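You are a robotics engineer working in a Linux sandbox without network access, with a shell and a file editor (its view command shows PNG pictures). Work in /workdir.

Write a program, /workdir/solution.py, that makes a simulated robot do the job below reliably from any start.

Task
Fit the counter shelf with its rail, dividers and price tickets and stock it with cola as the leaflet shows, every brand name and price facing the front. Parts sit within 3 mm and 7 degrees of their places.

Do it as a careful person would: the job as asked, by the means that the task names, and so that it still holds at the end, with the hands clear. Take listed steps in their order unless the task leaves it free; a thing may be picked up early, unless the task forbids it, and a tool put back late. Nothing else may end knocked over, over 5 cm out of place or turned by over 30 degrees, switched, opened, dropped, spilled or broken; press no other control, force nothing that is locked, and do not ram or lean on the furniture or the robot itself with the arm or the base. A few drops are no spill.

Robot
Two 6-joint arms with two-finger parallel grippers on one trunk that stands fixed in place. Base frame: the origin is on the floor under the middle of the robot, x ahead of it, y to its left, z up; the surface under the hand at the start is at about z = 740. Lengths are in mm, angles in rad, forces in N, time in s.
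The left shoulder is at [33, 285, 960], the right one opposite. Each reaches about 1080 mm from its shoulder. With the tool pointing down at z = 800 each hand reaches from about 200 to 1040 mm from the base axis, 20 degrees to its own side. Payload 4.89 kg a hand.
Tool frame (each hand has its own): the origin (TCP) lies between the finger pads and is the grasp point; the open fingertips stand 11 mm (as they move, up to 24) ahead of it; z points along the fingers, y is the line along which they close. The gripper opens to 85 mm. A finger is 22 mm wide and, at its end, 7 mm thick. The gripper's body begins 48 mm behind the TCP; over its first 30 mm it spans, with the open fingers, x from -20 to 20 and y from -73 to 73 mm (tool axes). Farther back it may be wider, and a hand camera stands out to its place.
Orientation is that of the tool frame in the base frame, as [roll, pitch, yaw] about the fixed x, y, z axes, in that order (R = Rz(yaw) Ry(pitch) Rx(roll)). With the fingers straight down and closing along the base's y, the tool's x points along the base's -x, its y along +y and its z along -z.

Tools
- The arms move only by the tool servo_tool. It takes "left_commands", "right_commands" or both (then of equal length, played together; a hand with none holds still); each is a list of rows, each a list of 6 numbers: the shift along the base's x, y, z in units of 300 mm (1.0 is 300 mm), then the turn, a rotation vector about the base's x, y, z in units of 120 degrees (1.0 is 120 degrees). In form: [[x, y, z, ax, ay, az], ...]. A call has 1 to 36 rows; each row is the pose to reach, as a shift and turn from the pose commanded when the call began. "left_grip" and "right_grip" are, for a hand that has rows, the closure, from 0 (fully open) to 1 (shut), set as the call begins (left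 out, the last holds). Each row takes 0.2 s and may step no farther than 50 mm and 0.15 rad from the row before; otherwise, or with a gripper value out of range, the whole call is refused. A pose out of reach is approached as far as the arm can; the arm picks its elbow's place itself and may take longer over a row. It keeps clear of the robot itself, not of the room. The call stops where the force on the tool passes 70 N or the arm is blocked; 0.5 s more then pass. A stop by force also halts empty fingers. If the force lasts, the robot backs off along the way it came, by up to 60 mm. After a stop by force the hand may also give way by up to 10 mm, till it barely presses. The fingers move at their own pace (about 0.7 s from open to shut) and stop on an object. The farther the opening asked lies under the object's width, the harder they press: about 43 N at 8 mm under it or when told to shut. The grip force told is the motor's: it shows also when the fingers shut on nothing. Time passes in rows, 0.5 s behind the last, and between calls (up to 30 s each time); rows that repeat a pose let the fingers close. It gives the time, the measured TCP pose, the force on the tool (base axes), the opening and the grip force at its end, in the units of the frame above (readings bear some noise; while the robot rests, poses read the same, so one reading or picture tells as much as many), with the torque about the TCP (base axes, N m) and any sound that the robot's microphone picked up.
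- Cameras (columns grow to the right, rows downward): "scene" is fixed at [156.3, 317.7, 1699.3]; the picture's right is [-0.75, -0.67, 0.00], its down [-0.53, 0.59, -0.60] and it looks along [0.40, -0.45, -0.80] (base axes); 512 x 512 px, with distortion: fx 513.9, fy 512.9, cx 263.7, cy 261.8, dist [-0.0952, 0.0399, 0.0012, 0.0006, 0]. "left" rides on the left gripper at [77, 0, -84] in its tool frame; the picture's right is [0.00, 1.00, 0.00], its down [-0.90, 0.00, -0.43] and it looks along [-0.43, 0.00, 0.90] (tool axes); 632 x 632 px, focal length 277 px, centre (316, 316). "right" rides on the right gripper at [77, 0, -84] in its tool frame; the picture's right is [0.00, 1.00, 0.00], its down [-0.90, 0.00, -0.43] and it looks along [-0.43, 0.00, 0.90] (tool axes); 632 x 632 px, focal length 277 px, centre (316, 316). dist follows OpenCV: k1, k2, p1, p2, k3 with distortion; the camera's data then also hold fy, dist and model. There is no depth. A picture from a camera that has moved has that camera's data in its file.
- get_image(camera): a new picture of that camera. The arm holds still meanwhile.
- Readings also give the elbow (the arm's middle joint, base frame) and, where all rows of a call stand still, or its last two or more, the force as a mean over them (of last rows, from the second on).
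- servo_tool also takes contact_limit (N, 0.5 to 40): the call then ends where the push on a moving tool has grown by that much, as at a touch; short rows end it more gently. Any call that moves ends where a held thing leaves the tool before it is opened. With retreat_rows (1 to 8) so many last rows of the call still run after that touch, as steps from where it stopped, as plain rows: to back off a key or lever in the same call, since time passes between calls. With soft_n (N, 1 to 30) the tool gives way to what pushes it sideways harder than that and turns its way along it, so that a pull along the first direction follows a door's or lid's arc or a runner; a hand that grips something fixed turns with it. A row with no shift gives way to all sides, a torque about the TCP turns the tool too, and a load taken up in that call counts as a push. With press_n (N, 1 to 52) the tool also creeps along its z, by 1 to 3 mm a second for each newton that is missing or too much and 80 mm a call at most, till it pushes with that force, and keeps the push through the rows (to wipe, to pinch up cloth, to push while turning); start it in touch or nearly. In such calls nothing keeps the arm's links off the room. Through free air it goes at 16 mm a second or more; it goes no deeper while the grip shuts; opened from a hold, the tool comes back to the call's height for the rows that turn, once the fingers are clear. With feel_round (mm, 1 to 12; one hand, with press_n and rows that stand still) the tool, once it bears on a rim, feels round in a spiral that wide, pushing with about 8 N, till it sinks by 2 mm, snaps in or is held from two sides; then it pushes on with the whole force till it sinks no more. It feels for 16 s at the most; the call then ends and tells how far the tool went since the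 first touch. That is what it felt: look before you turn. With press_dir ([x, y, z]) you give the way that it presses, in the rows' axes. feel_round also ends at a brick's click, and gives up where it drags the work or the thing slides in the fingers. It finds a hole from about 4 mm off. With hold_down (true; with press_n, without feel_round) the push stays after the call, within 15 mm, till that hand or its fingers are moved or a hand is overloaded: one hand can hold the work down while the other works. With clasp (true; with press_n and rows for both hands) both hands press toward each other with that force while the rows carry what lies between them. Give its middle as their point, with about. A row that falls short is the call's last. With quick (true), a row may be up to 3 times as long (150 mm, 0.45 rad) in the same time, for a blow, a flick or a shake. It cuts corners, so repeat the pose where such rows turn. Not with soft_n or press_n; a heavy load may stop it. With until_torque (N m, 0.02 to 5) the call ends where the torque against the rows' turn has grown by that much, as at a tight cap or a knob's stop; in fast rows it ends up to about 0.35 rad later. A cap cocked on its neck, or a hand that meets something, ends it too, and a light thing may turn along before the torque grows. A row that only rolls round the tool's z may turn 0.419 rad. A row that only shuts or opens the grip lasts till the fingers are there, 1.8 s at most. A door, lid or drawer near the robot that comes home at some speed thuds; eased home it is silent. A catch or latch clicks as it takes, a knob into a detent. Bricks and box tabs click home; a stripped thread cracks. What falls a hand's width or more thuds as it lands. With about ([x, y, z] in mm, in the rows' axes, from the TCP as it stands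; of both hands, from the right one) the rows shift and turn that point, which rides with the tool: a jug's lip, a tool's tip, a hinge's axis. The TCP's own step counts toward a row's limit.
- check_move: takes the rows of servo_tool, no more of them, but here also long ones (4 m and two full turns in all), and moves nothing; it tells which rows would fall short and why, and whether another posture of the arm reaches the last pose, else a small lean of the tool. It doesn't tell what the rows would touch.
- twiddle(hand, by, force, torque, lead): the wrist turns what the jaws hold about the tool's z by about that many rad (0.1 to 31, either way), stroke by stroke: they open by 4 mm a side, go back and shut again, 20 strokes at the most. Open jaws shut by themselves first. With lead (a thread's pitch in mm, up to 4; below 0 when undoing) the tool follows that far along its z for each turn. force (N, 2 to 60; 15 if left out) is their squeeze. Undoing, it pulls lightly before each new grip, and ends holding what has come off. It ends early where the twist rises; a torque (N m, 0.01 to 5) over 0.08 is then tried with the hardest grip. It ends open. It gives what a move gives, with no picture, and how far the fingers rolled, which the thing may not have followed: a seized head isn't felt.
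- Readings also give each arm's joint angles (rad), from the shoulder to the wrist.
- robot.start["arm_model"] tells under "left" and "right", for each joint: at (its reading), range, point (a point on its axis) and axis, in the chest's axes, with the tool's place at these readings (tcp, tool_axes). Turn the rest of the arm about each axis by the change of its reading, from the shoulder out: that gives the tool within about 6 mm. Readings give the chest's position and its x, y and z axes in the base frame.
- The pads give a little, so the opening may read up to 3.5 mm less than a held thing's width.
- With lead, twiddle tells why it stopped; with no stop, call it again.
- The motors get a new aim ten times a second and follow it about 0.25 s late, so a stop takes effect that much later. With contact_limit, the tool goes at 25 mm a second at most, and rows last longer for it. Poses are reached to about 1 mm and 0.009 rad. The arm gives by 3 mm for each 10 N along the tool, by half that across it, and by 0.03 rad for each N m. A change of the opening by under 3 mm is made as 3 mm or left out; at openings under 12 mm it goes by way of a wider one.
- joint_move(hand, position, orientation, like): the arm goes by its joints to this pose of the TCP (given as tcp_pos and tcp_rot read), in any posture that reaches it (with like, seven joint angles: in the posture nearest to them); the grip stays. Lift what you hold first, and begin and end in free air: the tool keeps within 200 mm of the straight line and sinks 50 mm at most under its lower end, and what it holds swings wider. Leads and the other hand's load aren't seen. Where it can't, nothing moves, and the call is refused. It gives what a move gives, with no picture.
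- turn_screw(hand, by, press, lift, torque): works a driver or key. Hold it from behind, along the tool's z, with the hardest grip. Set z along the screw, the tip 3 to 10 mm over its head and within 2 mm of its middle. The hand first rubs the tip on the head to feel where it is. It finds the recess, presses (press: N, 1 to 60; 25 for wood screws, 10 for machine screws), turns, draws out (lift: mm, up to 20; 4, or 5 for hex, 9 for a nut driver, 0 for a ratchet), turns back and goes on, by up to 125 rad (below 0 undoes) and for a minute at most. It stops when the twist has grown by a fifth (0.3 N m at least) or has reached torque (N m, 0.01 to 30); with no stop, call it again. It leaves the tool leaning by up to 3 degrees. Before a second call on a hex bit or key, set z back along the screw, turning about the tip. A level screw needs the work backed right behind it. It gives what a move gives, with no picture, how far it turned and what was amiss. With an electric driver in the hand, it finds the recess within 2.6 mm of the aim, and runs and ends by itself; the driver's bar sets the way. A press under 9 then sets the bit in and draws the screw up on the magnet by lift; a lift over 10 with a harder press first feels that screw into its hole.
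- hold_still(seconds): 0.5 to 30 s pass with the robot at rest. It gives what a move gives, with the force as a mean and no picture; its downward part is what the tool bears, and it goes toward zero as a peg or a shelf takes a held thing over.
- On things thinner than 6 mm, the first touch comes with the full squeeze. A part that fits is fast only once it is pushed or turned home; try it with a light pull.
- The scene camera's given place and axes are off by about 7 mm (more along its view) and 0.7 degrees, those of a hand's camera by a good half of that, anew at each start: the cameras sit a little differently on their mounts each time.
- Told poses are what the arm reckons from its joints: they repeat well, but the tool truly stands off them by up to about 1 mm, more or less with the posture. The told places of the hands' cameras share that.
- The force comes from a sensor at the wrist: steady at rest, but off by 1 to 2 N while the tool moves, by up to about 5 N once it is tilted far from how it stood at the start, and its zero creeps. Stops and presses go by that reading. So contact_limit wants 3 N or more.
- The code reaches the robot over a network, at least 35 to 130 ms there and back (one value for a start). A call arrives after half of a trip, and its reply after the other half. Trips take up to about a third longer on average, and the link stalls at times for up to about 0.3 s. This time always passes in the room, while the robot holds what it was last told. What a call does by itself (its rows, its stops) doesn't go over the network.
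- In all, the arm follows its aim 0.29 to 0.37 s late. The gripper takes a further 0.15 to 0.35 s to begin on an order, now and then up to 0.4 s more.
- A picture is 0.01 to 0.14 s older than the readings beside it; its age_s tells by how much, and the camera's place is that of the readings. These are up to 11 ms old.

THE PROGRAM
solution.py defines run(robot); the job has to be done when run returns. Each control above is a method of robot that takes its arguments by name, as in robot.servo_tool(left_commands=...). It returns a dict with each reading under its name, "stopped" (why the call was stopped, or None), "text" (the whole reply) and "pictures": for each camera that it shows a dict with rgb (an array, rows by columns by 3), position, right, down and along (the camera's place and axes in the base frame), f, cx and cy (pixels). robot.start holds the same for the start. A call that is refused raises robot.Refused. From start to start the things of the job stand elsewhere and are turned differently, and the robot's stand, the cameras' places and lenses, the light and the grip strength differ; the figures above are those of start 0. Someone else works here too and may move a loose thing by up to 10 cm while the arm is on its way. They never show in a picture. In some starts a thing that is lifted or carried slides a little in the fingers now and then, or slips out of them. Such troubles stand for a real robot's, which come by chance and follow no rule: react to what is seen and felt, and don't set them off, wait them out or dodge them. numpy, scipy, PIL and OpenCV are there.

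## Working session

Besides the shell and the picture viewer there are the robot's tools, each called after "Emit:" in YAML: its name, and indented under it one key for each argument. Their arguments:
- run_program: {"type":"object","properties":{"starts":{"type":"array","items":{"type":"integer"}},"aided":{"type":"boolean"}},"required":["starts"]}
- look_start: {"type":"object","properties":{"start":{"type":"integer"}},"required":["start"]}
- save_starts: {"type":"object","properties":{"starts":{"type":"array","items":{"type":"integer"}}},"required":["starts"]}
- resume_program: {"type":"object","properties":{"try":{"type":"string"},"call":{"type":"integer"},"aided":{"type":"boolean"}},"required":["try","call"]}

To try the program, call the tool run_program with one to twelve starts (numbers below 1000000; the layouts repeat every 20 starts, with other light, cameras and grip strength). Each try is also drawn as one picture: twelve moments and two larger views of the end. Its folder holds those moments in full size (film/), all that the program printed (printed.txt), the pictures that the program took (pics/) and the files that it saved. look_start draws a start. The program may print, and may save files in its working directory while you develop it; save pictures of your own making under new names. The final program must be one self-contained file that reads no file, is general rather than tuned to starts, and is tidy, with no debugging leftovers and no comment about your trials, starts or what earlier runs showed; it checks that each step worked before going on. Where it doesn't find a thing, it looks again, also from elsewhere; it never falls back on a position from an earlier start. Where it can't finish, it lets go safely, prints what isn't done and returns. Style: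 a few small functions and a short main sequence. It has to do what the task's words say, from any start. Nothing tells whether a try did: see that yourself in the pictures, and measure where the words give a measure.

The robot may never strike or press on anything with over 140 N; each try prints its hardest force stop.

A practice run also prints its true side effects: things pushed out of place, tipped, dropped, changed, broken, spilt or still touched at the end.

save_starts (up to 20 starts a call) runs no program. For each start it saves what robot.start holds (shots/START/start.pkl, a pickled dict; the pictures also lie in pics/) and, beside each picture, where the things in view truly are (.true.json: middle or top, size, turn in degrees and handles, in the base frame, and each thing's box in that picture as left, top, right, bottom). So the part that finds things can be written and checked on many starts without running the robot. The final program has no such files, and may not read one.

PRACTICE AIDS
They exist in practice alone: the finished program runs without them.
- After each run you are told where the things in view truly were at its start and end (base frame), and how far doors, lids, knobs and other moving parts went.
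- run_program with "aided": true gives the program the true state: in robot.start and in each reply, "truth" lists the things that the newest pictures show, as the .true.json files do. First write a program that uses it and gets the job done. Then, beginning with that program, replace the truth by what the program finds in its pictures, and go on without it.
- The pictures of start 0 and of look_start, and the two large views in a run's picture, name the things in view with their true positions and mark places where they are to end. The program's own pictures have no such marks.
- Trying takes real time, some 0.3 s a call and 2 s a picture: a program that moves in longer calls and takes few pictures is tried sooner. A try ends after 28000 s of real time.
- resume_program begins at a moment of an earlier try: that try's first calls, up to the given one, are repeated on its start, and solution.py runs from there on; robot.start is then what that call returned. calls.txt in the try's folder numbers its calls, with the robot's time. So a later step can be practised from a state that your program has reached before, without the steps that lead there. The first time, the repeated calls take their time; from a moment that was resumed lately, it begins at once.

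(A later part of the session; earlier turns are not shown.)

```bash
cd /workdir; cat dev/p5_job.py
```

```text
# ---------------------------------------------------------------- the job

Move = namedtuple("Move", "arm thing grasp goal halt")  # halt: where the thing is measured before it goes down
STEPS, TRIES = 48, 9  # in all, and for one place
REACH = np.array([(200, -750), (1150, 650)])  # where the shelf is looked for
WORK_SPACE = np.array([(-270, -700), (490, 700)])  # round the shelf: where things are looked for and the arms stay
CAMERA = np.array([[77.0, 0, -84]])


def misfit(thing, goal):
    """How far a thing is from a goal pose, as a share of what is allowed."""
    gaps = inv(goal @ thing.kind.symmetries) @ thing.pose
    return max(length(origin(gaps[0])) / 3, length(turn_of(gaps)).min() / 7, not thing.front_known)


class Counter:
    """What is known of the table and the things on it."""

    def __init__(self, robot):
        self.robot, self.arms = robot, [Arm(robot, "left"), Arm(robot, "right")]
        self.area, self.field = REACH, None
        self.shelf, self.rack, self.leaflet, self.things = None, None, None, []
        self.passed = set()

    def other(self, arm):
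        return self.arms[arm is self.arms[0]]

    def holder(self, thing):
        return next((arm for arm in self.arms if arm.held is thing), None)

    def besides(self, *skipped):
        return [t for t in [self.shelf, self.rack, self.leaflet, *self.things] if t and t.score > FAINT and t not in skipped]

    def on_shelf(self, thing):
        return (abs(origin(inv(self.shelf.pose) @ thing.pose)) < SHELF.half)[:2].all()

    def move_shelf(self, pose):
        """Takes note of the shelf's pose; what is in it goes along."""
        if not self.shelf:
            self.shelf, self.area = Thing(SHELF, pose), origin(pose)[:2] + WORK_SPACE
        for thing in self.things:
            if self.on_shelf(thing) and not self.holder(thing):
                thing.pose = pose @ inv(self.shelf.pose) @ thing.pose
        self.shelf.pose = pose

    def missing(self, kind):
        return sum(place.kind is kind for place in PLACES) - sum(thing.kind is kind for thing in self.things)

    def goal(self, place):
        return self.shelf.pose @ frame(place.position)

    def open_places(self):
        """The places still to fill, in the leaflet's order. What is newly put in has to fit with room to spare."""
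        self.passed = {place for place in PLACES for thing in self.things if thing.kind is place.kind and thing.score > FAINT
                       and not self.holder(thing) and misfit(thing, self.goal(place)) < (1 if place in self.passed else 0.7)}
        return [place for place in PLACES if place not in self.passed]

    def room(self, arm, skipped=None, alone=False):
        return Room(arm, self.besides(skipped, arm.held), self.area, None if alone else self.other(arm))

    def go(self, arm, end):
        """Takes a hand to a pose by a free way; tells whether there was one."""
        load = apply(inv(arm.grasp.pose), arm.held.kind.load) if arm.held else None
        room = self.room(arm)
        way = room.allows(end[None], arm.opening, 3) and room.way(arm.aim, end, arm.opening, load)
        arm.follow(way or [])
        return bool(way)

    def park(self, arm):
        """Takes a hand to its rest pose; while there is no free way, it edges back or outwards."""
        for _ in range(5):
            try:
                if length(origin(arm.aim - arm.rest)) < 5 or self.go(arm, arm.rest):
                    return
                arm.move(backed(arm.aim, 25), contact_limit=10)
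            except Blocked:
                arm.move(frame(30 * arm.side * Y) @ arm.aim, contact_limit=10)
        raise Trouble(f"the {arm.name} arm has no way back")

    def look(self, arm):
        picture = self.robot.get_image(camera=arm.name)["pictures"][arm.name]
        return View(picture, arm, arm.parts()[:1] + self.other(arm).parts())

    def visit(self, arm, poses):
        """Pictures from those of the poses that a hand gets to."""
        for pose in poses:
            with suppress(Blocked):
                if self.go(arm, pose):
                    yield self.look(arm)


# ---------------------------------------------------------------- finding the things

def tour(counter, poses_for):
    """Pictures by each free hand from those of its poses that it gets to; a loaded hand stays where it is."""
    views = []
    for arm in counter.arms:
        if arm.held:
            views.append(counter.look(arm))
        else:
            views += counter.visit(arm, poses_for(arm.side))
            counter.park(arm)
    return views


def over_table(side):
    return frame(np.array([(430, 330 * side, 1150), (560, 90 * side, 1150), (720, 340 * side, 1150)]) + RANDOM.uniform(-15, 15, 3)) @ DOWN


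def elsewhere(side):
    spots = np.array([(520, 500 * side, 1080), (800, 450 * side, 1080), (760, 180 * side, 1130), (480, 60 * side, 1060)])
    return frame(spots + RANDOM.uniform(-50, 50, spots.shape)) @ spin(RANDOM.uniform(-90, 90, len(spots))) @ DOWN


def over_shelf(shelf, side):
    return shelf.pose @ np.array([frame((-215, 60 * side, 260), (0, -20, 0)), frame((-60, 0, 280)),
                                  frame((-20, 50 * side, 280), (0, 0, 90)), frame((-20, 50 * side, 280), (0, 0, -90))]) @ DOWN


def find_shelf(counter, views):
    """Finds the shelf and looks at it from close by. Till the things are known, this sets the cameras right too."""
    if not counter.things:
        counter.shelf, counter.area = None, REACH
        for arm in counter.arms:
            arm.mount = np.eye(4)
    if not (counter.shelf and fit(SHELF, counter.shelf.pose, views, counter.things, RESTING)[1] > 0.45):
        poses = search(SHELF, frame(TABLE * UP) @ spin(RANDOM.uniform(-20, 20, 3000)), views, [], counter.area)
        near = [counter.shelf.pose] if counter.shelf else []
        pose, support = best(fit(SHELF, pose, views, counter.things, RESTING, reach=12) for pose in near + poses)
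        if support < 0.3:
            raise Trouble("the shelf is not in view")
        counter.move_shelf(pose)
    views += tour(counter, lambda side: over_shelf(counter.shelf, side))
    for reach in (12, 4):
        pose, support = fit(SHELF, counter.shelf.pose, views, counter.things, RESTING, reach=reach, arms=[] if counter.things else counter.arms)
        counter.move_shelf(pose)
    if support < (0.4 if counter.things else 0.5):
        raise Trouble("the shelf is not where it seemed")


def survey(counter):
    """Looks the table over and finds every thing on it; for what is missing it looks from elsewhere too."""
    views = tour(counter, over_table)
    find_shelf(counter, views)
    doubtful = [thing for thing in counter.things if not confirmed(counter, thing, views)]
    counter.things = [thing for thing in counter.things if thing not in doubtful]
    for attempt in range(3):
        for kind in KINDS:
            find_missing(counter, kind, views, [thing for thing in doubtful if thing.kind is kind])
        find_leaflet(counter, views)
        if counter.leaflet and len(counter.things) == len(PLACES) or attempt == 2:
            break
        views += tour(counter, elsewhere)
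    if counter.field is None:
        counter.field = np.percentile([origin(t.pose)[:2] for t in [counter.shelf, *counter.things]], [0, 100], axis=0)


def confirmed(counter, thing, views):
    """Whether a thing is held, hidden by others, or about where it was. In the shelf, a faint fit does not move it."""
    if thing.score < FAINT or counter.holder(thing):
        return bool(counter.holder(thing))
    pose, (right, due) = thing.pose, count_marks(thing.shape, thing.pose, views, counter.besides(thing))
    if due < 60 or measure(counter, thing, views) > CLEAR:
        return True
    if counter.on_shelf(thing) and right > 0.5 * due:
        thing.pose, thing.score = pose, 1.0
    return thing.score > CLEAR


def find_leaflet(counter, views):
    """The leaflet stands behind the shelf; it is pale up to its border and not beyond."""
    if counter.leaflet and fit(LEAFLET, counter.leaflet.pose, views, counter.things, 0 * RESTING)[1] > 0.5:
        return
    poses = counter.shelf.pose @ frame(RANDOM.uniform((130, -300, 0), (430, 300, 0), (5000, 3))) @ spin(RANDOM.uniform(-15, 15, 5000))
    contrast = match(LEAFLET, poses, views) - match(ROUND_LEAFLET, poses, views)
    pose, support = best(fit(LEAFLET, pose, views, counter.things, RESTING, reach=12) for pose in poses[np.argsort(-contrast)[:8]])
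    if support > 0.45:
        counter.leaflet = Thing(LEAFLET, pose)


def rack_under(rail):
    """The rail stands in the rack's hindmost slot."""
    return Thing(RACK, max(rail.pose @ FLIPS[:2], key=lambda p: p[0, 0]) @ frame((-36, 0, TABLE - rail.pose[2, 3])))


def judge(counter, thing, pose, views, freedom, axes=np.eye(4)):
    """Fits a thing from a rough pose; gives the pose and how well it agrees with the pictures."""
    others = counter.besides(thing)
    pose, support = fit(thing.shape, pose, views, others, freedom, axes)
    return pose, support * match(thing.shape, pose, views, others)


def best(fits):
    return max(fits, key=lambda pose_and_score: pose_and_score[1], default=(None, 0))


def apart(thing, pose, other):
    """How far a thing's corners lie apart in two poses."""
    return length(apply(pose - other, thing.shape.corners)).max()


def fits_in_hand(counter, thing, views, hand):
    """The best fits of a held thing: as only slid down, and as turned between the pads too."""
    slid = frame(np.outer(np.linspace(0, -SLIDE, 4), UP)) @ thing.pose
    turned = frame(origin(slid - thing.pose))[:, None] @ hand @ spin([0, -8, 8], Y) @ inv(hand) @ thing.pose
    return (best(judge(counter, thing, pose, views, SLID) for pose in slid),
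            best(judge(counter, thing, pose, views, PINCHED, hand) for pose in turned.reshape(-1, 4, 4)))


def fits_at_rest(counter, thing, views):
    """The best fits of a thing that is not held: as standing or lying flat, and as leaning in any way."""
    free = best(judge(counter, thing, pose, views, LOOSE) for pose in (thing.pose, *climb(thing.shape, thing.pose[None], views, True)))
    starts = [thing.pose, free[0]]
    if not (thing.front_known or thing.shape.round):
        starts.append(thing.pose @ spin(90, X))
    return best(judge(counter, thing, thing.shape.settled(pose), views, RESTING) for pose in starts), free


def measure(counter, thing, views):
    """Measures a thing near its last pose, by the plainest fit that explains the pictures; gives its score."""
    arm = counter.holder(thing)
    plain, free = fits_in_hand(counter, thing, views, arm.pose) if arm else fits_at_rest(counter, thing, views)
    agreed = plain[1] > (0.8 if arm else 0.6) * free[1] or plain[1] > FAINT and apart(thing, plain[0], free[0]) < 3.5
    pose, score = plain if agreed else free
    thing.score = 1.0 if arm else score
    if score > FAINT:
        thing.pose = thing.shape.unspun(pose, thing.pose)
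        if thing.kind.artwork:
            read_front(counter, thing, views)
    return score


def read_front(counter, thing, views):
    """Turns a thing's pose so that its front is where the print shows."""
    artwork = thing.kind.artwork
    either_end = thing.kind is COLA_CAN and not thing.front_known and (fallen(thing) or counter.holder(thing))
    flips = FLIPS[:3:2] if either_end else FLIPS[:1]
    odds = np.concatenate([read_artwork(artwork, thing.pose @ flip, views, counter.besides(thing)) for flip in flips])
    turns = (flips[:, None] @ artwork.turns).reshape(-1, 4, 4)
    turn = turns[odds.argmax()]
    lead = odds.max() - odds[length(turn_of(inv(turn) @ turns)) > 20].max()
    if lead > 5 or not thing.front_known:
        thing.pose, thing.front_known = thing.pose @ turn, lead > 5
    return lead


def overlaps(thing, others):
    core = apply(thing.pose, thing.kind.load * (1 - np.minimum(1, 8 / thing.shape.half)))
    return inside(core, others, 1).mean() > 0.15


def find_missing(counter, kind, views, doubtful):
    """Searches for the things of a kind that are not known: standing ones first, then fallen ones, then faint ones."""
    in_rack = counter.rack and not kind.shape.round
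    first_area = origin(counter.rack.pose)[:2] + [(-120, -230), (120, 230)] if in_rack else counter.area
    for tilts, levels, area in (([0], [0 if kind.shape.round else 8], first_area), ([0, 90, 90], LEVELS, counter.area),
                                (range(0, 180), LEVELS, counter.area)):
        if not counter.missing(kind):
            return
        poses = spin(RANDOM.uniform(0, 360, 4000)) @ spin(RANDOM.choice(tilts, 4000), X if kind is DIVIDER else Y)
        tilting = len(tilts) > 3
        poses = search(kind.shape, kind.shape.grounded(poses, RANDOM.choice(levels, 4000)), views, counter.besides(), area, tilting)
        fits = [judge(counter, Thing(kind.shape, pose), pose, views, LOOSE if tilting else RESTING) for pose in poses]
        for pose, score in sorted(fits, key=lambda f: -f[1]):
            thing = Thing(kind.shape, pose, kind)
            if score > 0.8 * FAINT and fits_in(counter, thing):
                if measure(counter, thing, views) > CLEAR:
                    adopt(counter, thing)
                else:
                    doubtful.append(thing)
    for thing in sorted(doubtful, key=lambda t: -t.score - 0.03 * t.front_known):
        if thing.score > FAINT:
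            adopt(counter, thing)


def fits_in(counter, thing):
    """Whether a thing is wanted, lies on the table, and is not one of the known ones."""
    return counter.missing(thing.kind) and not overlaps(thing, counter.things) and -4 < thing.shape.height(thing.pose) < 105


def adopt(counter, thing):
    if fits_in(counter, thing):
        counter.things.append(thing)
        if thing.kind is RAIL and not counter.rack:
            counter.rack = rack_under(thing)


def viewpoints(counter, arm, thing, front):
    """Hand poses from which a thing shows well, the best first; front is the side that matters most."""
    bearing, tilt, distance = np.array(list(product(range(0, 360, 15), (30, 15), (210, 280)))).T
    poses = frame(origin(thing.pose)) @ spin(bearing) @ spin(-tilt, Y) @ DOWN @ frame(np.c_[0.5 * distance - 20, 0 * tilt, -distance])
    poses = poses[arm.posture(poses).reached]
    marks, others = thing.shape.marks, counter.besides(thing) + counter.other(arm).parts()

    def worth(pose):
        eye = apply(pose, CAMERA)[0]
        shown = facing(eye, thing.pose, marks.point, marks.normal).clip(0) * ~hidden(eye, apply(thing.pose, marks.point), others)
        sight = eye - origin(thing.pose)
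        return shown.sum() * (2 + unit(sight) @ front) / np.sqrt(length(sight)) * RANDOM.uniform(1, 1.1)

    return sorted(poses, key=worth, reverse=True)


def watch(counter, arm, thing, front=-X):
    """A picture of a thing by a free hand, from the best place that it gets to."""
    if arm.opening < 80:
        arm.open(85)
    room = counter.room(arm)
    poses = (pose for pose in viewpoints(counter, arm, thing, front) if room.allows(pose[None], 85, 15))
< truncated lines 312-326 >
...fore = counter.shelf.pose
    pose, support = fit(SHELF, before, views, counter.things, 0.3 * RESTING)
    if support < 0.4:
        raise Trouble("the shelf has moved")
    counter.move_shelf(pose)
    return pose @ inv(before)


def notice_changes(counter, view):
    """Raises Trouble if a picture shows that a thing on the table has gone from its spot."""
    for thing in counter.things:
        if not counter.holder(thing) and not counter.on_shelf(thing):
            right, due = count_marks(thing.shape, thing.pose, [view], counter.besides(thing))
            if due > 50 and right < 0.3 * due:
                raise Trouble(f"a {thing.kind.name} has moved")


# ---------------------------------------------------------------- choosing a move

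def options_for(counter, arm, thing, goals):
    """The moves at which an arm reaches a thing and a goal for it, with their costs; tried ones cost more."""
    grasps = Grasps(*(np.array([column]) for column in arm.grasp)) if arm.held else thing.kind.grasps
    picks, puts = thing.pose @ grasps.pose, goals[:, None] @ grasps.pose
    start, end = arm.posture(picks), arm.posture(puts)
    lever = length((grasps.pinch @ thing.pose[:3, :3].T)[:, :2]) * thing.shape.round
    cost = (grasps.cost + tilt_of(picks, -1) + tilt_of(puts, -1) + 10 * abs(puts[..., 0, 1]) * thing.shape.round + 4 * puts[..., 0, 0]
            + 0.02 * (abs(start.roll) + abs(end.roll) + length(origin(picks) - arm.base))
            + 0.03 * length(origin(backed(puts, 240)) - arm.base) + RANDOM.uniform(0, 2, puts.shape[:2]) - 200 * bool(arm.held))
    cost += 6 * sum((length(apply(tools, CAMERA) - arm.tried) < 40).sum(-1) for tools in (picks, puts))
    return [(cost[g, k], k, Move(arm, thing, select(grasps, k), goals[g], None)) for g, k in np.argwhere(start.reached & end.reached & (lever < 65))]


def plan(counter, thing, goals, lift, arms):
    """The plainest move by which one of the arms gets a thing to one of the goals, or None."""
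    rooms = {arm: counter.room(arm, thing, alone=True) for arm in arms}
    beside = {arm: counter.room(arm, thing, alone=not counter.other(arm).held) for arm in arms}
    margin, failures = 3 if thing.shape.round else 0, {}
    for _, number, move in sorted((o for arm in arms for o in options_for(counter, arm, thing, goals)), key=lambda o: o[0]):
        arm, _, grasp, goal, _ = move
        tool, load = thing.pose @ grasp.pose, apply(inv(grasp.pose), thing.kind.load)
        if (arm, number) not in failures:
            failures[arm, number] = 0 if arm.held or beside[arm].allows_grip(tool, grasp, margin) else np.inf
        if failures[arm, number] >= 3 or not rooms[arm].allows_grip(goal @ grasp.pose, grasp, margin):
            continue
        halts = frame([(-12, 0, lift), (0, 0, lift)]) @ goal
        for halt in islice((h for h in halts if rooms[arm].allows((h @ grasp.pose)[None], grasp.width, 3, load)), 1):
            if rooms[arm].way(tool, halt @ grasp.pose, grasp.width, load):
                arm.tried = np.r_[arm.tried, apply(tool, CAMERA), apply(goal @ grasp.pose, CAMERA)]
                return move._replace(halt=halt)
            failures[arm, number] += 1
        if sum(count for count in failures.values() if count < np.inf) > 12:
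            break
    return None


def free_spots(counter, thing, posed):
    """Poses for a thing, tilted like posed, on bare parts of the table within easy reach."""
    (near, right), (_, left) = counter.field
    grid = np.array(list(product(np.arange(near + 40, near + 400, 30), np.arange(right, left + 1, 30), [TABLE + 15])))
    gaps = counter.room(counter.arms[0], thing).tree.query(grid)[0].clip(0, 140)
    spots = grid[np.argsort(0.2 * length(grid - origin(thing.pose)) - gaps)[:12]]
    poses = frame(spots)[:, None] @ spin(np.arange(0, 360, 30)) @ frame(-origin(posed)) @ posed
    return thing.shape.grounded(poses.reshape(-1, 4, 4), 0)


def resting_poses(thing, holder):
    """How a thing may be put down to be gripped anew: upright, or else the way it is, but never on its head."""
    poses = [np.eye(4)] * bool(thing.kind.artwork) + [thing.shape.settled(thing.pose)]
    if thing.shape.round and tilt_of(poses[1]) > 100:
        return poses[:1] + [spin(90, Y) @ spin(roll) for roll in range(0, 360, 30) if holder]
    return poses


def hand_over_poses(thing):
    """Poses in the air in which one hand can hold a long plate by its edges and the other by its faces."""
    lengthwise = spin(90 * (thing.kind is RAIL))
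    return (frame((560, 0, 1040), [(45, 0, 0), (-45, 0, 0)])[:, None] @ lengthwise @ FLIPS).reshape(-1, 4, 4)


def candidates(counter, place):
    """The things that may go to a place: first those that are held or astray, then all, the nearest first."""
    held = [arm.held for arm in counter.arms if arm.held]
    things = [t for t in counter.things if t.kind is place.kind and not any(misfit(t, counter.goal(p)) < 1 for p in counter.passed)]
    things.sort(key=lambda t: length(origin(t.pose - counter.goal(place))))
    return [held] if held else [[t for t in things if counter.on_shelf(t) or fallen(t)], things]


def fallen(thing):
    return tilt_of(thing.pose @ thing.kind.symmetries).min() > 10


# ---------------------------------------------------------------- making a move

def take(counter, move):
    """Grips a thing on the table or in the other hand, checking on the way in that it is still there."""
    arm, thing, grasp = move[:3]
    giver = counter.holder(thing)
    if not giver:
        counter.park(counter.other(arm))
    arm.open(grasp.width + grasp.spare)
    if not counter.go(arm, backed(thing.pose @ grasp.pose)):
        raise Trouble(f"there is no way to the {thing.kind.name}")
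    view = counter.look(arm)
    notice_changes(counter, view)
    pose, support = fit(thing.shape, thing.pose, [view], counter.besides(thing), 0.3 * RESTING, reach=12)
    if support < 0.25:
        raise Trouble(f"the {thing.kind.name} has moved")
    thing.pose = pose
    arm.move(backed(pose @ grasp.pose, 45))
    if arm.creep(pose @ grasp.pose) > 3:
        raise Trouble(f"the fingers met something at the {thing.kind.name}")
    arm.close(thing, grasp)
    if giver:
        release(giver)
        counter.park(giver)


def release(arm):
    arm.open(arm.grasp.width + arm.grasp.spare)
    arm.move(backed(arm.aim), 20)


def carry(counter, move):
    """Brings a thing over its goal and measures how it sits in the hand; gives the pictures."""
    arm, thing = move[:2]
    if not arm.held:
        take(counter, move)
    if not counter.go(arm, move.halt @ arm.grasp.pose):
        raise Trouble(f"there is no way for the {thing.kind.name}")
    views = watch(counter, counter.other(arm), thing) + [counter.look(arm)]
    if measure(counter, thing, views) < FAINT:
        raise Trouble(f"the {thing.kind.name} does not show in the hand")
    arm.grasp = arm.grasp._replace(pose=inv(thing.pose) @ arm.pose)
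    return views


def slide_in(arm, goal, wall, lean, height):
    """Starts a plate between two walls: it feels for one, levels out there and backs off a little."""
    half = arm.held.shape.half
    axis, corner = np.cross(wall, UP), half @ abs(wall) * wall - half[2] * UP
    entry = frame(height * UP - 3 * wall + origin(goal), -lean * axis) @ frame(-origin(goal)) @ goal
    arm.move(entry @ arm.grasp.pose, 5)
    arm.line_up(entry)
    arm.feel(wall)
    corner = corner + origin(arm.held.pose)
    arm.move(frame(corner - 1.5 * wall, lean * axis) @ frame(-corner) @ arm.aim, 2)


def lower(arm, goal):
    """Brings the held thing to just over a goal."""
    near = frame(16 * UP) @ goal
    arm.move(raised(goal @ arm.grasp.pose, arm.aim[2, 3]), 15)
    if arm.creep(near @ arm.grasp.pose) < 3:
        arm.line_up(near)


def set_down(counter, arm, goal):
    """Sets the held thing down gently, lets go, and gives pictures of it."""
    thing, helper = arm.held, counter.other(arm)
    if arm.creep(frame((goal[2, 3] - thing.pose[2, 3] - 3) * UP) @ arm.aim) > 9:
        arm.move(frame(30 * UP) @ arm.aim, 10)
        raise Trouble(f"the {thing.kind.name} does not go down")
    release(arm)
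    thing.pose = goal
    views = [counter.look(helper), counter.look(arm)]
    counter.park(helper)
    return views


def check(counter, thing, views, goal, allowed):
    if measure(counter, thing, views) < FAINT or misfit(thing, goal) > allowed:
        raise Trouble(f"the {thing.kind.name} is not where it was put")


def sits_well(counter, move):
    """Whether a carried thing sits in the hand about as planned; if not, the other hand makes room."""
    gap = inv(move.halt) @ move.thing.pose
    well = length(turn_of(gap)) < 10 and length(origin(gap)) < 12
    if not well:
        counter.park(counter.other(move.arm))
    return well


def put_in(counter, move):
    arm, thing = move[:2]
    views = carry(counter, move)
    goal = locate_shelf(counter, views) @ move.goal
    if sits_well(counter, move):
        if thing.kind is RAIL:
            slide_in(arm, goal, counter.shelf.pose[:3, 1], 2.5, 41.5)
        elif thing.kind is DIVIDER:
            slide_in(arm, goal, counter.shelf.pose[:3, 0], 0, 54)
        else:
            lower(arm, goal)
        views = set_down(counter, arm, goal)
        check(counter, thing, views, locate_shelf(counter, views) @ goal, 0.7)


def put_aside(counter, move):
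    carry(counter, move)
    if sits_well(counter, move):
        lower(move.arm, move.goal)
        check(counter, move.thing, set_down(counter, move.arm, move.goal), move.goal, 3)


def drags(counter, thing):
    """Level shifts that take a thing to where it lies free, those that meet the least on their way first."""
    points, others = apply(thing.pose, thing.shape.skin[::3]) + 2.5 * UP, counter.besides(thing)
    room, touching, shifts = counter.room(counter.arms[0], thing), inside(points, others, 1).sum(), {}
    for direction in (counter.shelf.pose @ spin(np.arange(0, 360, 3)))[:, :3, 0]:
        met = []
        for distance in range(10, 400, 10):
            moved = points + distance * direction
            met.append(inside(moved, others, 1).sum())
            if met[-1] > touching + 30 or not within(moved[:, :2], *counter.area + [[25], [-25]]).all():
                break
            if distance > 30 and room.tree.query(moved)[0].min() > 22:
                shifts[tuple(distance * direction)] = distance + 3 * sum(met)
                break
    return np.array(sorted(shifts, key=shifts.get))


def drag(counter, thing):
    """Slides a fallen plate out of a tight spot under the shut fingertips; tells whether there was a way."""
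    face = np.eye(3)[thing.shape.half.argmin()]
    if abs(thing.pose[2, :3] @ face) < 0.85:
        return False
    for shift, arm, turn in product(drags(counter, thing)[:8], counter.arms, (0, 90, -90, 45, -45)):
        lead = 0.2 * thing.shape.half * (1 - face) * (unit(shift) @ thing.pose[:3, :3])
        tool = frame(apply(thing.pose, lead[None])[0] + (fingertip(0) + 6) * UP, turn * UP) @ DOWN
        way = np.r_[arm.line(backed(tool), tool, 12), arm.line(tool, frame(shift) @ tool, 12)]
        if counter.room(arm, thing, alone=True).allows(way, 0, 0):
            counter.park(counter.other(arm))
            arm.open(0)
            if counter.go(arm, backed(tool)):
                arm.creep(backed(tool, -8), 4)
                with suppress(Blocked):
                    arm.servo(np.r_[[arm.aim] * 4, arm.line(arm.aim, frame(shift) @ arm.aim, 13)], press_n=6)
                arm.move(backed(arm.aim))
                thing.pose = frame(shift) @ thing.pose
                examine(counter, thing)
                return True
    return False


def regrip(counter, thing):
    """Brings a thing to where it can be gripped anew; tells whether there was such a move."""
    holder = counter.holder(thing)
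    arms = [holder] if holder else counter.arms
    move = not thing.kind.artwork and plan(counter, thing, hand_over_poses(thing), 0, arms)
    if move and (not holder or apart(thing, thing.pose, move.halt) > 30):
        carry(counter, move)
        return True
    for posed in resting_poses(thing, holder):
        move = plan(counter, thing, free_spots(counter, thing, posed), SLIDE + 15, arms)
        if move:
            put_aside(counter, move)
            return True
    return not holder and not thing.shape.round and drag(counter, thing)


def advance(counter, place):
    """Brings a thing to a place, or at least a step nearer to that."""
    for things in candidates(counter, place):
        for thing in things:
            if not counter.holder(thing) and (fallen(thing) or not thing.front_known):
                examine(counter, thing)
            move = plan(counter, thing, counter.goal(place) @ thing.kind.symmetries, thing.kind.lift, counter.arms)
            if move:
                return put_in(counter, move)
        if any(regrip(counter, thing) for thing in things):
            return None
    raise Trouble(f"no {place.kind.name} is where it can be gripped")


def withdraw(counter):
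    """Takes the empty hands away from the things."""
    for arm in sorted(counter.arms, key=lambda arm: arm.opening < 80):
        if not arm.held:
            if arm.opening < 80:
                arm.open(min(85, arm.opening + 20))
                arm.move(backed(arm.aim, 30), 15, contact_limit=10)
            counter.park(arm)
            arm.open(85)


def give_up(counter):
    """Lowers what is still held till it rests, and clears the hands."""
    for arm in counter.arms:
        with suppress(Trouble):
            if arm.held and not (arm.held.kind.artwork and regrip(counter, arm.held) and not arm.held):
                arm.creep(frame(-arm.held.shape.height(arm.held.pose) * UP) @ arm.aim)
                release(arm)
    with suppress(Trouble):
        withdraw(counter)


def next_place(counter, tries):
    """The first open place that is still worth a try and takes what the hands hold, or None."""
    held = [arm.held.kind for arm in counter.arms if arm.held]
    return next((place for place in counter.open_places() if tries[place] < TRIES and held in ([], [place.kind])), None)


def run(robot):
    counter, tries, must_look = Counter(robot), dict.fromkeys(PLACES, 0), True
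    for _ in range(STEPS):
        try:
            if must_look:
                withdraw(counter)
                survey(counter)
            place = next_place(counter, tries)
            if place:
                tries[place] += 1
                advance(counter, place)
            elif must_look:
                break
            must_look = not place
        except (Trouble, robot.Refused) as trouble:
            print(f"Looking again: {trouble}.")
            must_look = True
    give_up(counter)
    undone = [f"{place.kind.name} at {place.position[:2]}" for place in counter.open_places()]
    print("Not done: " + ", ".join(undone) if undone else "The shelf is fitted and stocked.")
```

```bash
cd /workdir; sed -n 305,332p dev/p5_job.py; cat dev/t36.py; cat dev/t35.py; cat dev/t34.py; cat dev/ed.py; cat dev/tail.py; ls /tmp/*.pkl; ls
```

```text
def watch(counter, arm, thing, front=-X):
    """A picture of a thing by a free hand, from the best place that it gets to."""
    if arm.opening < 80:
        arm.open(85)
    room = counter.room(arm)
    poses = (pose for pose in viewpoints(counter, arm, thing, front) if room.allows(pose[None], 85, 15))
    return list(islice(counter.visit(arm, islice(poses, 8)), 1))


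def examine(counter, thing):
    """Looks at a thing from several sides."""
    arm = counter.arms[int(thing.pose[1, 3] < 0)]
    counter.park(counter.other(arm))
    views = [view for side in spin([180, 60, -60])[:, :3, 0] for view in watch(counter, arm, thing, 1.9 * side)]
    if views and measure(counter, thing, views) < FAINT:
        raise Trouble(f"the {thing.kind.name} has moved")


def locate_shelf(counter, views):
    """Measures the shelf anew and gives its shift since the last time."""
    before = counter.shelf.pose
    pose, support = fit(SHELF, before, views, counter.things, 0.3 * RESTING)
    if support < 0.4:
        raise Trouble("the shelf has moved")
    counter.move_shelf(pose)
    return pose @ inv(before)

exec(open("/workdir/dev/t35.py").read().split("if __name__")[0]); _log=lambda *a:None
res={}; t0=time.time()
for it in D[int(sys.argv[1])::2]:
    s=setup(it)
    if not s or it['run']=='014_start5': continue
    c,arm,th,V,true=s; ts=[t for t in it['truth'] if 'counter' in t['name']]
    se=origin(fit(SHELF,c.shelf.pose,V,c.things,0.3*RESTING)[0])-ts[0]['centre'] if ts else np.zeros(3); se[2]=0
    p0=th.pose; sc=measure(c,th,V); e=origin(th.pose)-true['centre']-se
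    res.setdefault(it['name'].split()[-1],[]).append(e)
    S=[x[1] for x in _last['scores']]
    if length(e[:2])>1.9 or abs(e[2])>2.2 or length(origin(p0)-true['centre'])>8 or abs(tilt_of(th.pose@FLIPS).min()-true['tilt']%180)>1.3: print(it['run'],it['n'],it['name'],(origin(p0)-true['centre']).round(1),e.round(1),'%.2f'%sc,S[:4],max(S[4:]),'%.1f'%tilt_of(th.pose),true['tilt'])
for name,e in res.items(): e=np.array(e); print('%-9s n%d mean'%(name,len(e)),e.mean(0).round(2),'sd',e.std(0).round(2),'worst',np.sort(length(e[:,:2]))[-3:].round(1))
print(time.time()-t0)
exec(open("/workdir/dev/ev.py").read())
D=pickle.load(open('/tmp/inhand.pkl','rb')); KN={k.name:k for k in KINDS}
_c=world(0); _err=lambda t:""
def setup(it,post=False):
    c=_c; c.things=[]; c.rack=c.leaflet=None; c.shelf=Thing(SHELF,it['shelf']); k=KN[it['name']]; arm=c.arms[it['hand']=='right']; src=it['post'] if post else it
    for a,m,b in zip(c.arms,it['mounts'],it['bal']): a.mount,a.balance,a.held=m,b,None; a.note(it['r0'])
    g=inv(it['taken'])@arm.pose
    for a in c.arms: a.note(src['r'] if post else it['r1'])
    prior=arm.pose@inv(g); ts=[t for t in src['truth'] if KD.get(kind(t)) is k]
    if not ts: return None
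    true=min(ts,key=lambda t:length(origin(prior)-(70*UP if post else 0)-t['centre']))
    for t in src['truth']:
        if kind(t) in KD and length(np.subtract(t['centre'],true['centre']))>8 and all(length(origin(u.pose)-t['centre'])>8 for u in c.things): c.things.append(Thing(KD[kind(t)].shape,tpose(t),KD[kind(t)]))
    th=Thing(k.shape,prior,k); th.front_known=True; c.things.append(th)
    if not post: arm.held=th; arm.grasp=Grasps(g,None,0,0,0,0)
    V=[View(p,a,a.parts()[:1]+c.other(a).parts()) for h,p in src['pics'] for a in [c.arms[h=='right']]]
    return c,arm,th,V,true
if __name__=='__main__':
  _log=lambda *a:None
  for it in D:
    if it['name'] not in sys.argv[1:]: continue
    s=setup(it)
    if not s: continue
    c,arm,th,V,true=s; prior=origin(th.pose)-true['centre']; sight=V[0].eye-origin(th.pose)
    measure(c,th,V)
    print(it['run'][2:].replace('_start','/'),it['n'],'bear %4d el %d d %d'%(np.degrees(np.arctan2(sight[1],-sight[0])),np.degrees(np.arcsin(unit(sight)[2])),length(sight)),'prior',prior.round(1),'fit',(origin(th.pose)-true['centre']).round(1),'tilt %.1f/%d'%(tilt_of(th.pose),true['tilt']))
exec(open("/workdir/dev/ev.py").read())
# data set of in-hand measurements and the checks after them
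def lp(s):
    m=re.search(r'\[([-\d. ]+)\] r\[([-\d. ]+)\]',s); return frame(list(map(float,m[1].split())),list(map(float,m[2].split())))
data=[]
for d in sorted(glob.glob('/workdir/runs/018_start*')+glob.glob('/workdir/runs/014_start*')):
    run=os.path.basename(d); C=calls(run); L=open(d+'/log.txt').read().split('\n')
    c=Counter(type('R',(),dict(start=C[0][2]))); mounts(run,c)
    first={h:next(x[2]['pictures'][h] for x in C if x[0]=='get_image' and x[1]['camera']==h) for h in('left','right')}
    read=lambda n:{k:v for k,v in next(x[2] for x in C[n::-1] if x[0]=='servo_tool').items() if k not in('truth','text')}
    for a in c.arms:
        n=next(i for i,x in enumerate(C) if x[0]=='get_image' and x[1]['camera']==a.name)
        for b in c.arms: b.note(read(n))
        View(first[a.name],a,a.parts()[:1]+c.other(a).parts())
    taken=None; sh=None; got=0
    for l in L:
        if not l.startswith('['): continue
        n=int(l[1:].split()[0])
        if ' PLAN ' in l and "('" in l: hand=re.search(r"\('(\w+)'",l)[1]; name=re.search(r'PLAN (\D+?) \[',l)[1]; taken=None
        if 'SURVEYED' in l or ']   shelf ' in l: sh=lp(l)
        if ' taken ' in l: taken=(n,lp(l)); item=None
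        if 'SURVEY' in l: taken=None
        if ' measure ' in l and taken and C[n][0]==C[n-1][0]=='get_image':
            pics_=[(C[k][1]['camera'],{q:w for q,w in C[k][2]['pictures'][C[k][1]['camera']].items()}) for k in(n-1,n)]
            truth=C[n-1][2]['truth']+C[n][2]['truth']
            if item is None:
                item=dict(run=run,n=n,name=name,hand=hand,taken=taken[1],r0=read(taken[0]),r1=read(n),pics=pics_,truth=truth,shelf=sh,mounts=[a.mount for a in c.arms],bal=[a.balance for a in c.arms],log=l); data.append(item)
            elif 'post' not in item: item['post']=dict(r=read(n),pics=pics_,truth=truth,log=l,n=n)
    del C
pickle.dump(data,open('/tmp/inhand.pkl','wb')); print(len(data))
def sub(p,a,b):
    s=open(p).read(); assert s.count(a)==1,(p,a,s.count(a)); open(p,'w').write(s.replace(a,b))
def between(p,a,b,new):
    s=open(p).read(); assert s.count(a)==1,(p,a,s.count(a)); i=s.index(a); j=s.index(b,i+1) if b else len(s); open(p,'w').write(s[:i]+new+s[j:])
P1,P2,P3,P4,P5=['/workdir/dev/'+f for f in('p1_geom.py','p2_models.py','p3_vision.py','p4_arm.py','p5_job.py')]


# ================================================================ DEV TAIL
import pickle as _pk, time as _tm, traceback as _tb, zlib as _zl
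_T0 = _tm.time(); np.set_printoptions(suppress=True, linewidth=200)
_LOGFILE = 'log.txt'
_P = None
def _log(*a):
    print('[%d %.0fs %.0fs]' % (_P.n if _P else 0, _P.clock if _P else 0, _tm.time() - _T0), *a, file=open(_LOGFILE, 'a'))
def _show(p): return '%s r%s' % (origin(p).round(1), turn_of(p).round(1))
class _Proxy:
    def __init__(s, robot, record=True):
        s.r = robot; s.start = robot.start; s.Refused = robot.Refused; s.n = 0; s.clock = 0; s.truth = list(robot.start.get('truth') or [])
        s.f = open('calls.pkl', 'wb') if record else None
        if s.f: _pk.dump(('start', {}, robot.start), s.f)
    def __getattr__(s, name):
        def call(**kw):
            rep = getattr(s.r, name)(**kw); s.n += 1; s.clock = rep.get('clock', s.clock)
            if rep.get('truth'): s.truth = rep['truth']
            if s.f: _pk.dump((name, kw, rep), s.f); s.f.flush()
            if rep.get('stopped'): 'changed by as much' in rep['stopped'] or _log('  stopped:', rep['stopped'][:120])
            return rep
        return call
def _err(thing):
    name = thing.kind.name.split()[0] if thing.kind else 'counter'
    ts = [t for t in _P.truth if name in t['name']]
    if not ts: return ''
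    c = origin(thing.pose) + (50 * UP if name == 'counter' else 0)
    t = min(ts, key=lambda t: length(np.subtract(t['centre'], c)))
    yaw = np.degrees(np.arctan2(thing.pose[1, 0], thing.pose[0, 0])) - t['yaw'] - (0 if name == 'divider' else 90)
    m = 180 if name in ('rail', 'divider') else 360
    return 'ERR %s yaw %.1f tilt %.1f/%s' % ((c - t['centre']).round(1), (yaw + m / 2) % m - m / 2, tilt_of(thing.pose), t['tilt'])
def _wrap(name, after=None, before=None):
    f = globals()[name]
    def g(*a, **k):
        if before: before(*a, **k)
        r = f(*a, **k)
        if after: after(r, *a, **k)
        return r
    globals()[name] = g
_View = View.__init__
def _vinit(s, picture, *a):
    _View(s, picture, *a); s.raw = picture['rgb']; s.n = _P.n if _P else 0
View.__init__ = _vinit
_last = {}
_wrap('fit', lambda r, *a, **k: _last.update(support=r[1]))
_wrap('read_front', lambda r, *a: _last.update(label='lead %.0f' % r))
_wrap('judge', lambda r, *a: _last.setdefault('scores', []).append((round(float(_last['support']), 2), round(float(r[1]), 2))))
_wrap('measure', lambda r, c, t, v, *a: _log('  measure', t.kind.name, '%.2f' % r if r > FAINT else 'False', _show(t.pose), [s[1] for s in _last.get('scores', [])][:5], _last.get('label', ''), len(v), _err(t)), lambda *a: _last.clear())
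_wrap('locate_shelf', lambda r, c, v: _log('  shelf', _show(c.shelf.pose), '%.2f' % _last['support'], _err(c.shelf)))
_wrap('find_leaflet', lambda r, c, v: _log('  leaflet', c.leaflet and _show(c.leaflet.pose), '%.2f' % _last['support']))
_wrap('survey', lambda r, c: _log('SURVEYED', _show(c.shelf.pose), _err(c.shelf), [_show(a.mount) for a in c.arms], len(c.things), 'things', [round(float(min([misfit(t, c.goal(p)) for t in c.things if t.kind is p.kind] + [9])), 2) for p in PLACES]), lambda c: _log('SURVEY'))
_wrap('plan', lambda r, c, t, *a: _log('PLAN', t.kind.name, _show(t.pose), r and (r.arm.name, 'tilts %d %d' % (tilt_of(t.pose @ r.grasp.pose, -1), tilt_of(r.goal @ r.grasp.pose, -1)), float(r.grasp.width), _show(r.goal))))
_wrap('take', lambda r, c, m: _log('  taken', _show(m.thing.pose), '%.2f' % _last['support'], m.arm.opening, _err(m.thing)))
_wrap('put_in', lambda r, c, m: _log('PUT', m.thing.kind.name, bool(m.arm.held) and 'STILL HELD' or '', [round(float(misfit(m.thing, c.goal(p))), 2) for p in PLACES if p.kind is m.thing.kind and length(origin(c.goal(p) - m.thing.pose)) < 30]))
_wrap('put_aside', lambda r, c, m: _log('ASIDE', m.thing.kind.name))
_wrap('drag', lambda r, c, t: _log('PLAN DRAG', r, _show(t.pose)))
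_wrap('examine', None, lambda c, t: _log('EXAMINE', t.kind.name))
_line_up = Arm.line_up
def _lu(s, pose):
    f = lambda: '%s %s' % (origin((pose - s.held.pose) @ frame(-s.held.shape.half[2] * UP)).round(1), turn_of(pose @ inv(s.held.pose)).round(1))
    a, n = f(), _P.n; _line_up(s, pose); _log('  line_up', a, '->', f(), _P.n - n)
Arm.line_up = _lu
_Trouble = Trouble.__init__
def _tinit(s, *a):
    _Trouble(s, *a); _log('TROUBLE', *a, 'support %.2f' % _last.get('support', -1))
Trouble.__init__ = _tinit
_run = run
def run(robot, record=True):
    global _P
    _P = _Proxy(robot, record)
    try: _run(_P)
    except Exception:
        _log(_tb.format_exc()); raise
    _log('END')
/tmp/G.pkl
/tmp/gaps.pkl
/tmp/inhand.pkl
/tmp/tints.pkl
all.txt
dev
pics
runs
shots
solution.py
start0
```

```bash
cd /workdir/dev; cat ev.py; (python t36.py 0 > /tmp/a0.txt 2>&1 &  python t36.py 1 > /tmp/a1.txt 2>&1; wait); cat /tmp/a0.txt /tmp/a1.txt
```

```text
exec(open("/workdir/dev/replay.py").read().split("if __name__")[0])
RUNS=['012_start1','013_start4','014_start0','014_start3','014_start5','014_start7']
def mounts(run,c):
    l=[l for l in open(f'/workdir/runs/{run}/log.txt') if 'SURVEYED' in l][0]
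    for a,m in zip(c.arms,re.findall(r"'\[(.*?)\] r\[(.*?)\]'",l)): a.mount=frame(*[list(map(float,x.split())) for x in m])
def scenes(run,step=1,most=200):
    """(view, things from the truth)"""
    C,c=state(run,None); mounts(run,c); k=0
    for i,(name,kw,rep) in enumerate(C):
        if name!='get_image':
            for a in c.arms: a.note(rep); a.aim=a.pose
            continue
        a=c.arms[kw['camera']=='right']; k+=1
        if a.balance is not None and k%step: continue
        if k>most: return
        _P.n=i; v=View(rep['pictures'][a.name],a,a.parts()[:1]+c.other(a).parts()); W=[]
        for t in rep.get('truth',[]):
            kk=kind(t)
            if kk=='counter': W.append(Thing(SHELF,tpose(t))); W[-1].name=kk
            elif kk in KD and t['tilt']<2: W.append(Thing(KD[kk].shape,tpose(t),KD[kk])); W[-1].name=kk
            elif kk=='slotted': W.append(Thing(RACK,frame([*t['centre'][:2],740],UP*(t['yaw']+90)))); W[-1].name=kk
        yield v,W
014_start0 115 divider [-0.1  0.4  0.6] [0.  0.4 2.3] 0.32 [0.31, 0.32, 0.15, 0.13] 0.34 0.3 0
018_start20 133 divider [-0.8  1.8  0.4] [-0.8  1.7 -0.2] 0.55 [0.54, 0.55, 0.55, 0.21] 0.65 0.3 0
018_start23 142 divider [ 4.2 -0.8 22.6] [-1.7  0.4  1.9] 0.35 [0.11, 0.1, 0.1, 0.1] 0.35 7.4 7
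018_start23 1015 green ticket [-0.  -0.2  0.4] [-3.7  0.3 -2.7] 0.62 [0.47, 0.21, 0.27, 0.14] 0.62 10.7 0
018_start26 124 divider [-0.1 -0.8  0.3] [-0.3 -0.   2.5] 0.29 [0.29, 0.29, 0.22, 0.14] 0.32 0.1 0
018_start31 243 bottle [-0.2 -0.3 -0.1] [ 4.3 -0.6 -0.1] 0.30 [0.22, 0.22, 0.13, 0.05] 0.3 3.7 0
018_start31 492 green ticket [-0.3 -0.  -0.3] [-7.6  0.2  0.3] 0.67 [0.45, 0.26, 0.16, 0.18] 0.67 14.6 0
rail      n9 mean [-0.2   0.05  0.56] sd [0.56 0.55 0.75] worst [0.9 1.  1.5]
divider   n20 mean [0.03 0.09 0.87] sd [0.62 0.57 0.91] worst [1.1 1.7 1.9]
can       n32 mean [0.38 0.11 0.03] sd [0.59 0.48 0.55] worst [1.4 1.4 1.5]
bottle    n24 mean [ 0.26 -0.2  -0.38] sd [0.97 0.66 0.33] worst [1.3 1.3 4.4]
ticket    n10 mean [-1.53  0.03 -0.18] sd [2.28 0.54 0.9 ] worst [1.3 3.7 7.6]
76.72509121894836
014_start0 84 divider [-0.3  1.2  0.7] [-0.   0.9  2.5] 0.26 [0.26, 0.26, 0.22, 0.14] 0.33 0.2 0
014_start0 147 divider [ 0.5  0.4 -0.2] [0.5 0.5 2.3] 0.20 [0.2, 0.2, 0.11, 0.16] 0.31 0.4 1
018_start23 87 divider [ 3.5  0.1 24. ] [-0.8  0.8  1.3] 0.32 [0.16, 0.17, 0.18, 0.18] 0.32 8.1 8
018_start24 472 bottle [ 0.8 -1.1  0.2] [ 0.9 -1.9 -0.3] 0.26 [0.26, 0.26, 0.26, 0.04] 0.28 0.3 0
018_start24 528 green ticket [ 0.7 -0.3  4.5] [-1.8  0.1 -1. ] 0.69 [0.5, 0.5, 0.29, 0.14] 0.69 5.1 0
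018_start25 250 can [ 0.4 -0.6 25.8] [-0.4 -0.3  1. ] 0.59 [0.11, 0.19, 0.58, 0.59] 0.66 0.3 1
divider   n24 mean [0.01 0.11 0.99] sd [0.43 0.56 0.8 ] worst [1.  1.1 1.1]
can       n31 mean [0.42 0.29 0.14] sd [0.51 0.54 0.42] worst [1.6 1.6 1.6]
bottle    n23 mean [ 0.23 -0.3  -0.41] sd [0.64 0.56 0.4 ] worst [1.4 1.5 2.1]
rail      n6 mean [-0.16 -0.26  0.75] sd [0.32 0.75 0.72] worst [1.  1.1 1.3]
ticket    n9 mean [-0.74 -0.15 -0.16] sd [0.7  0.45 0.61] worst [1.3 1.8 1.8]
74.06990885734558
```

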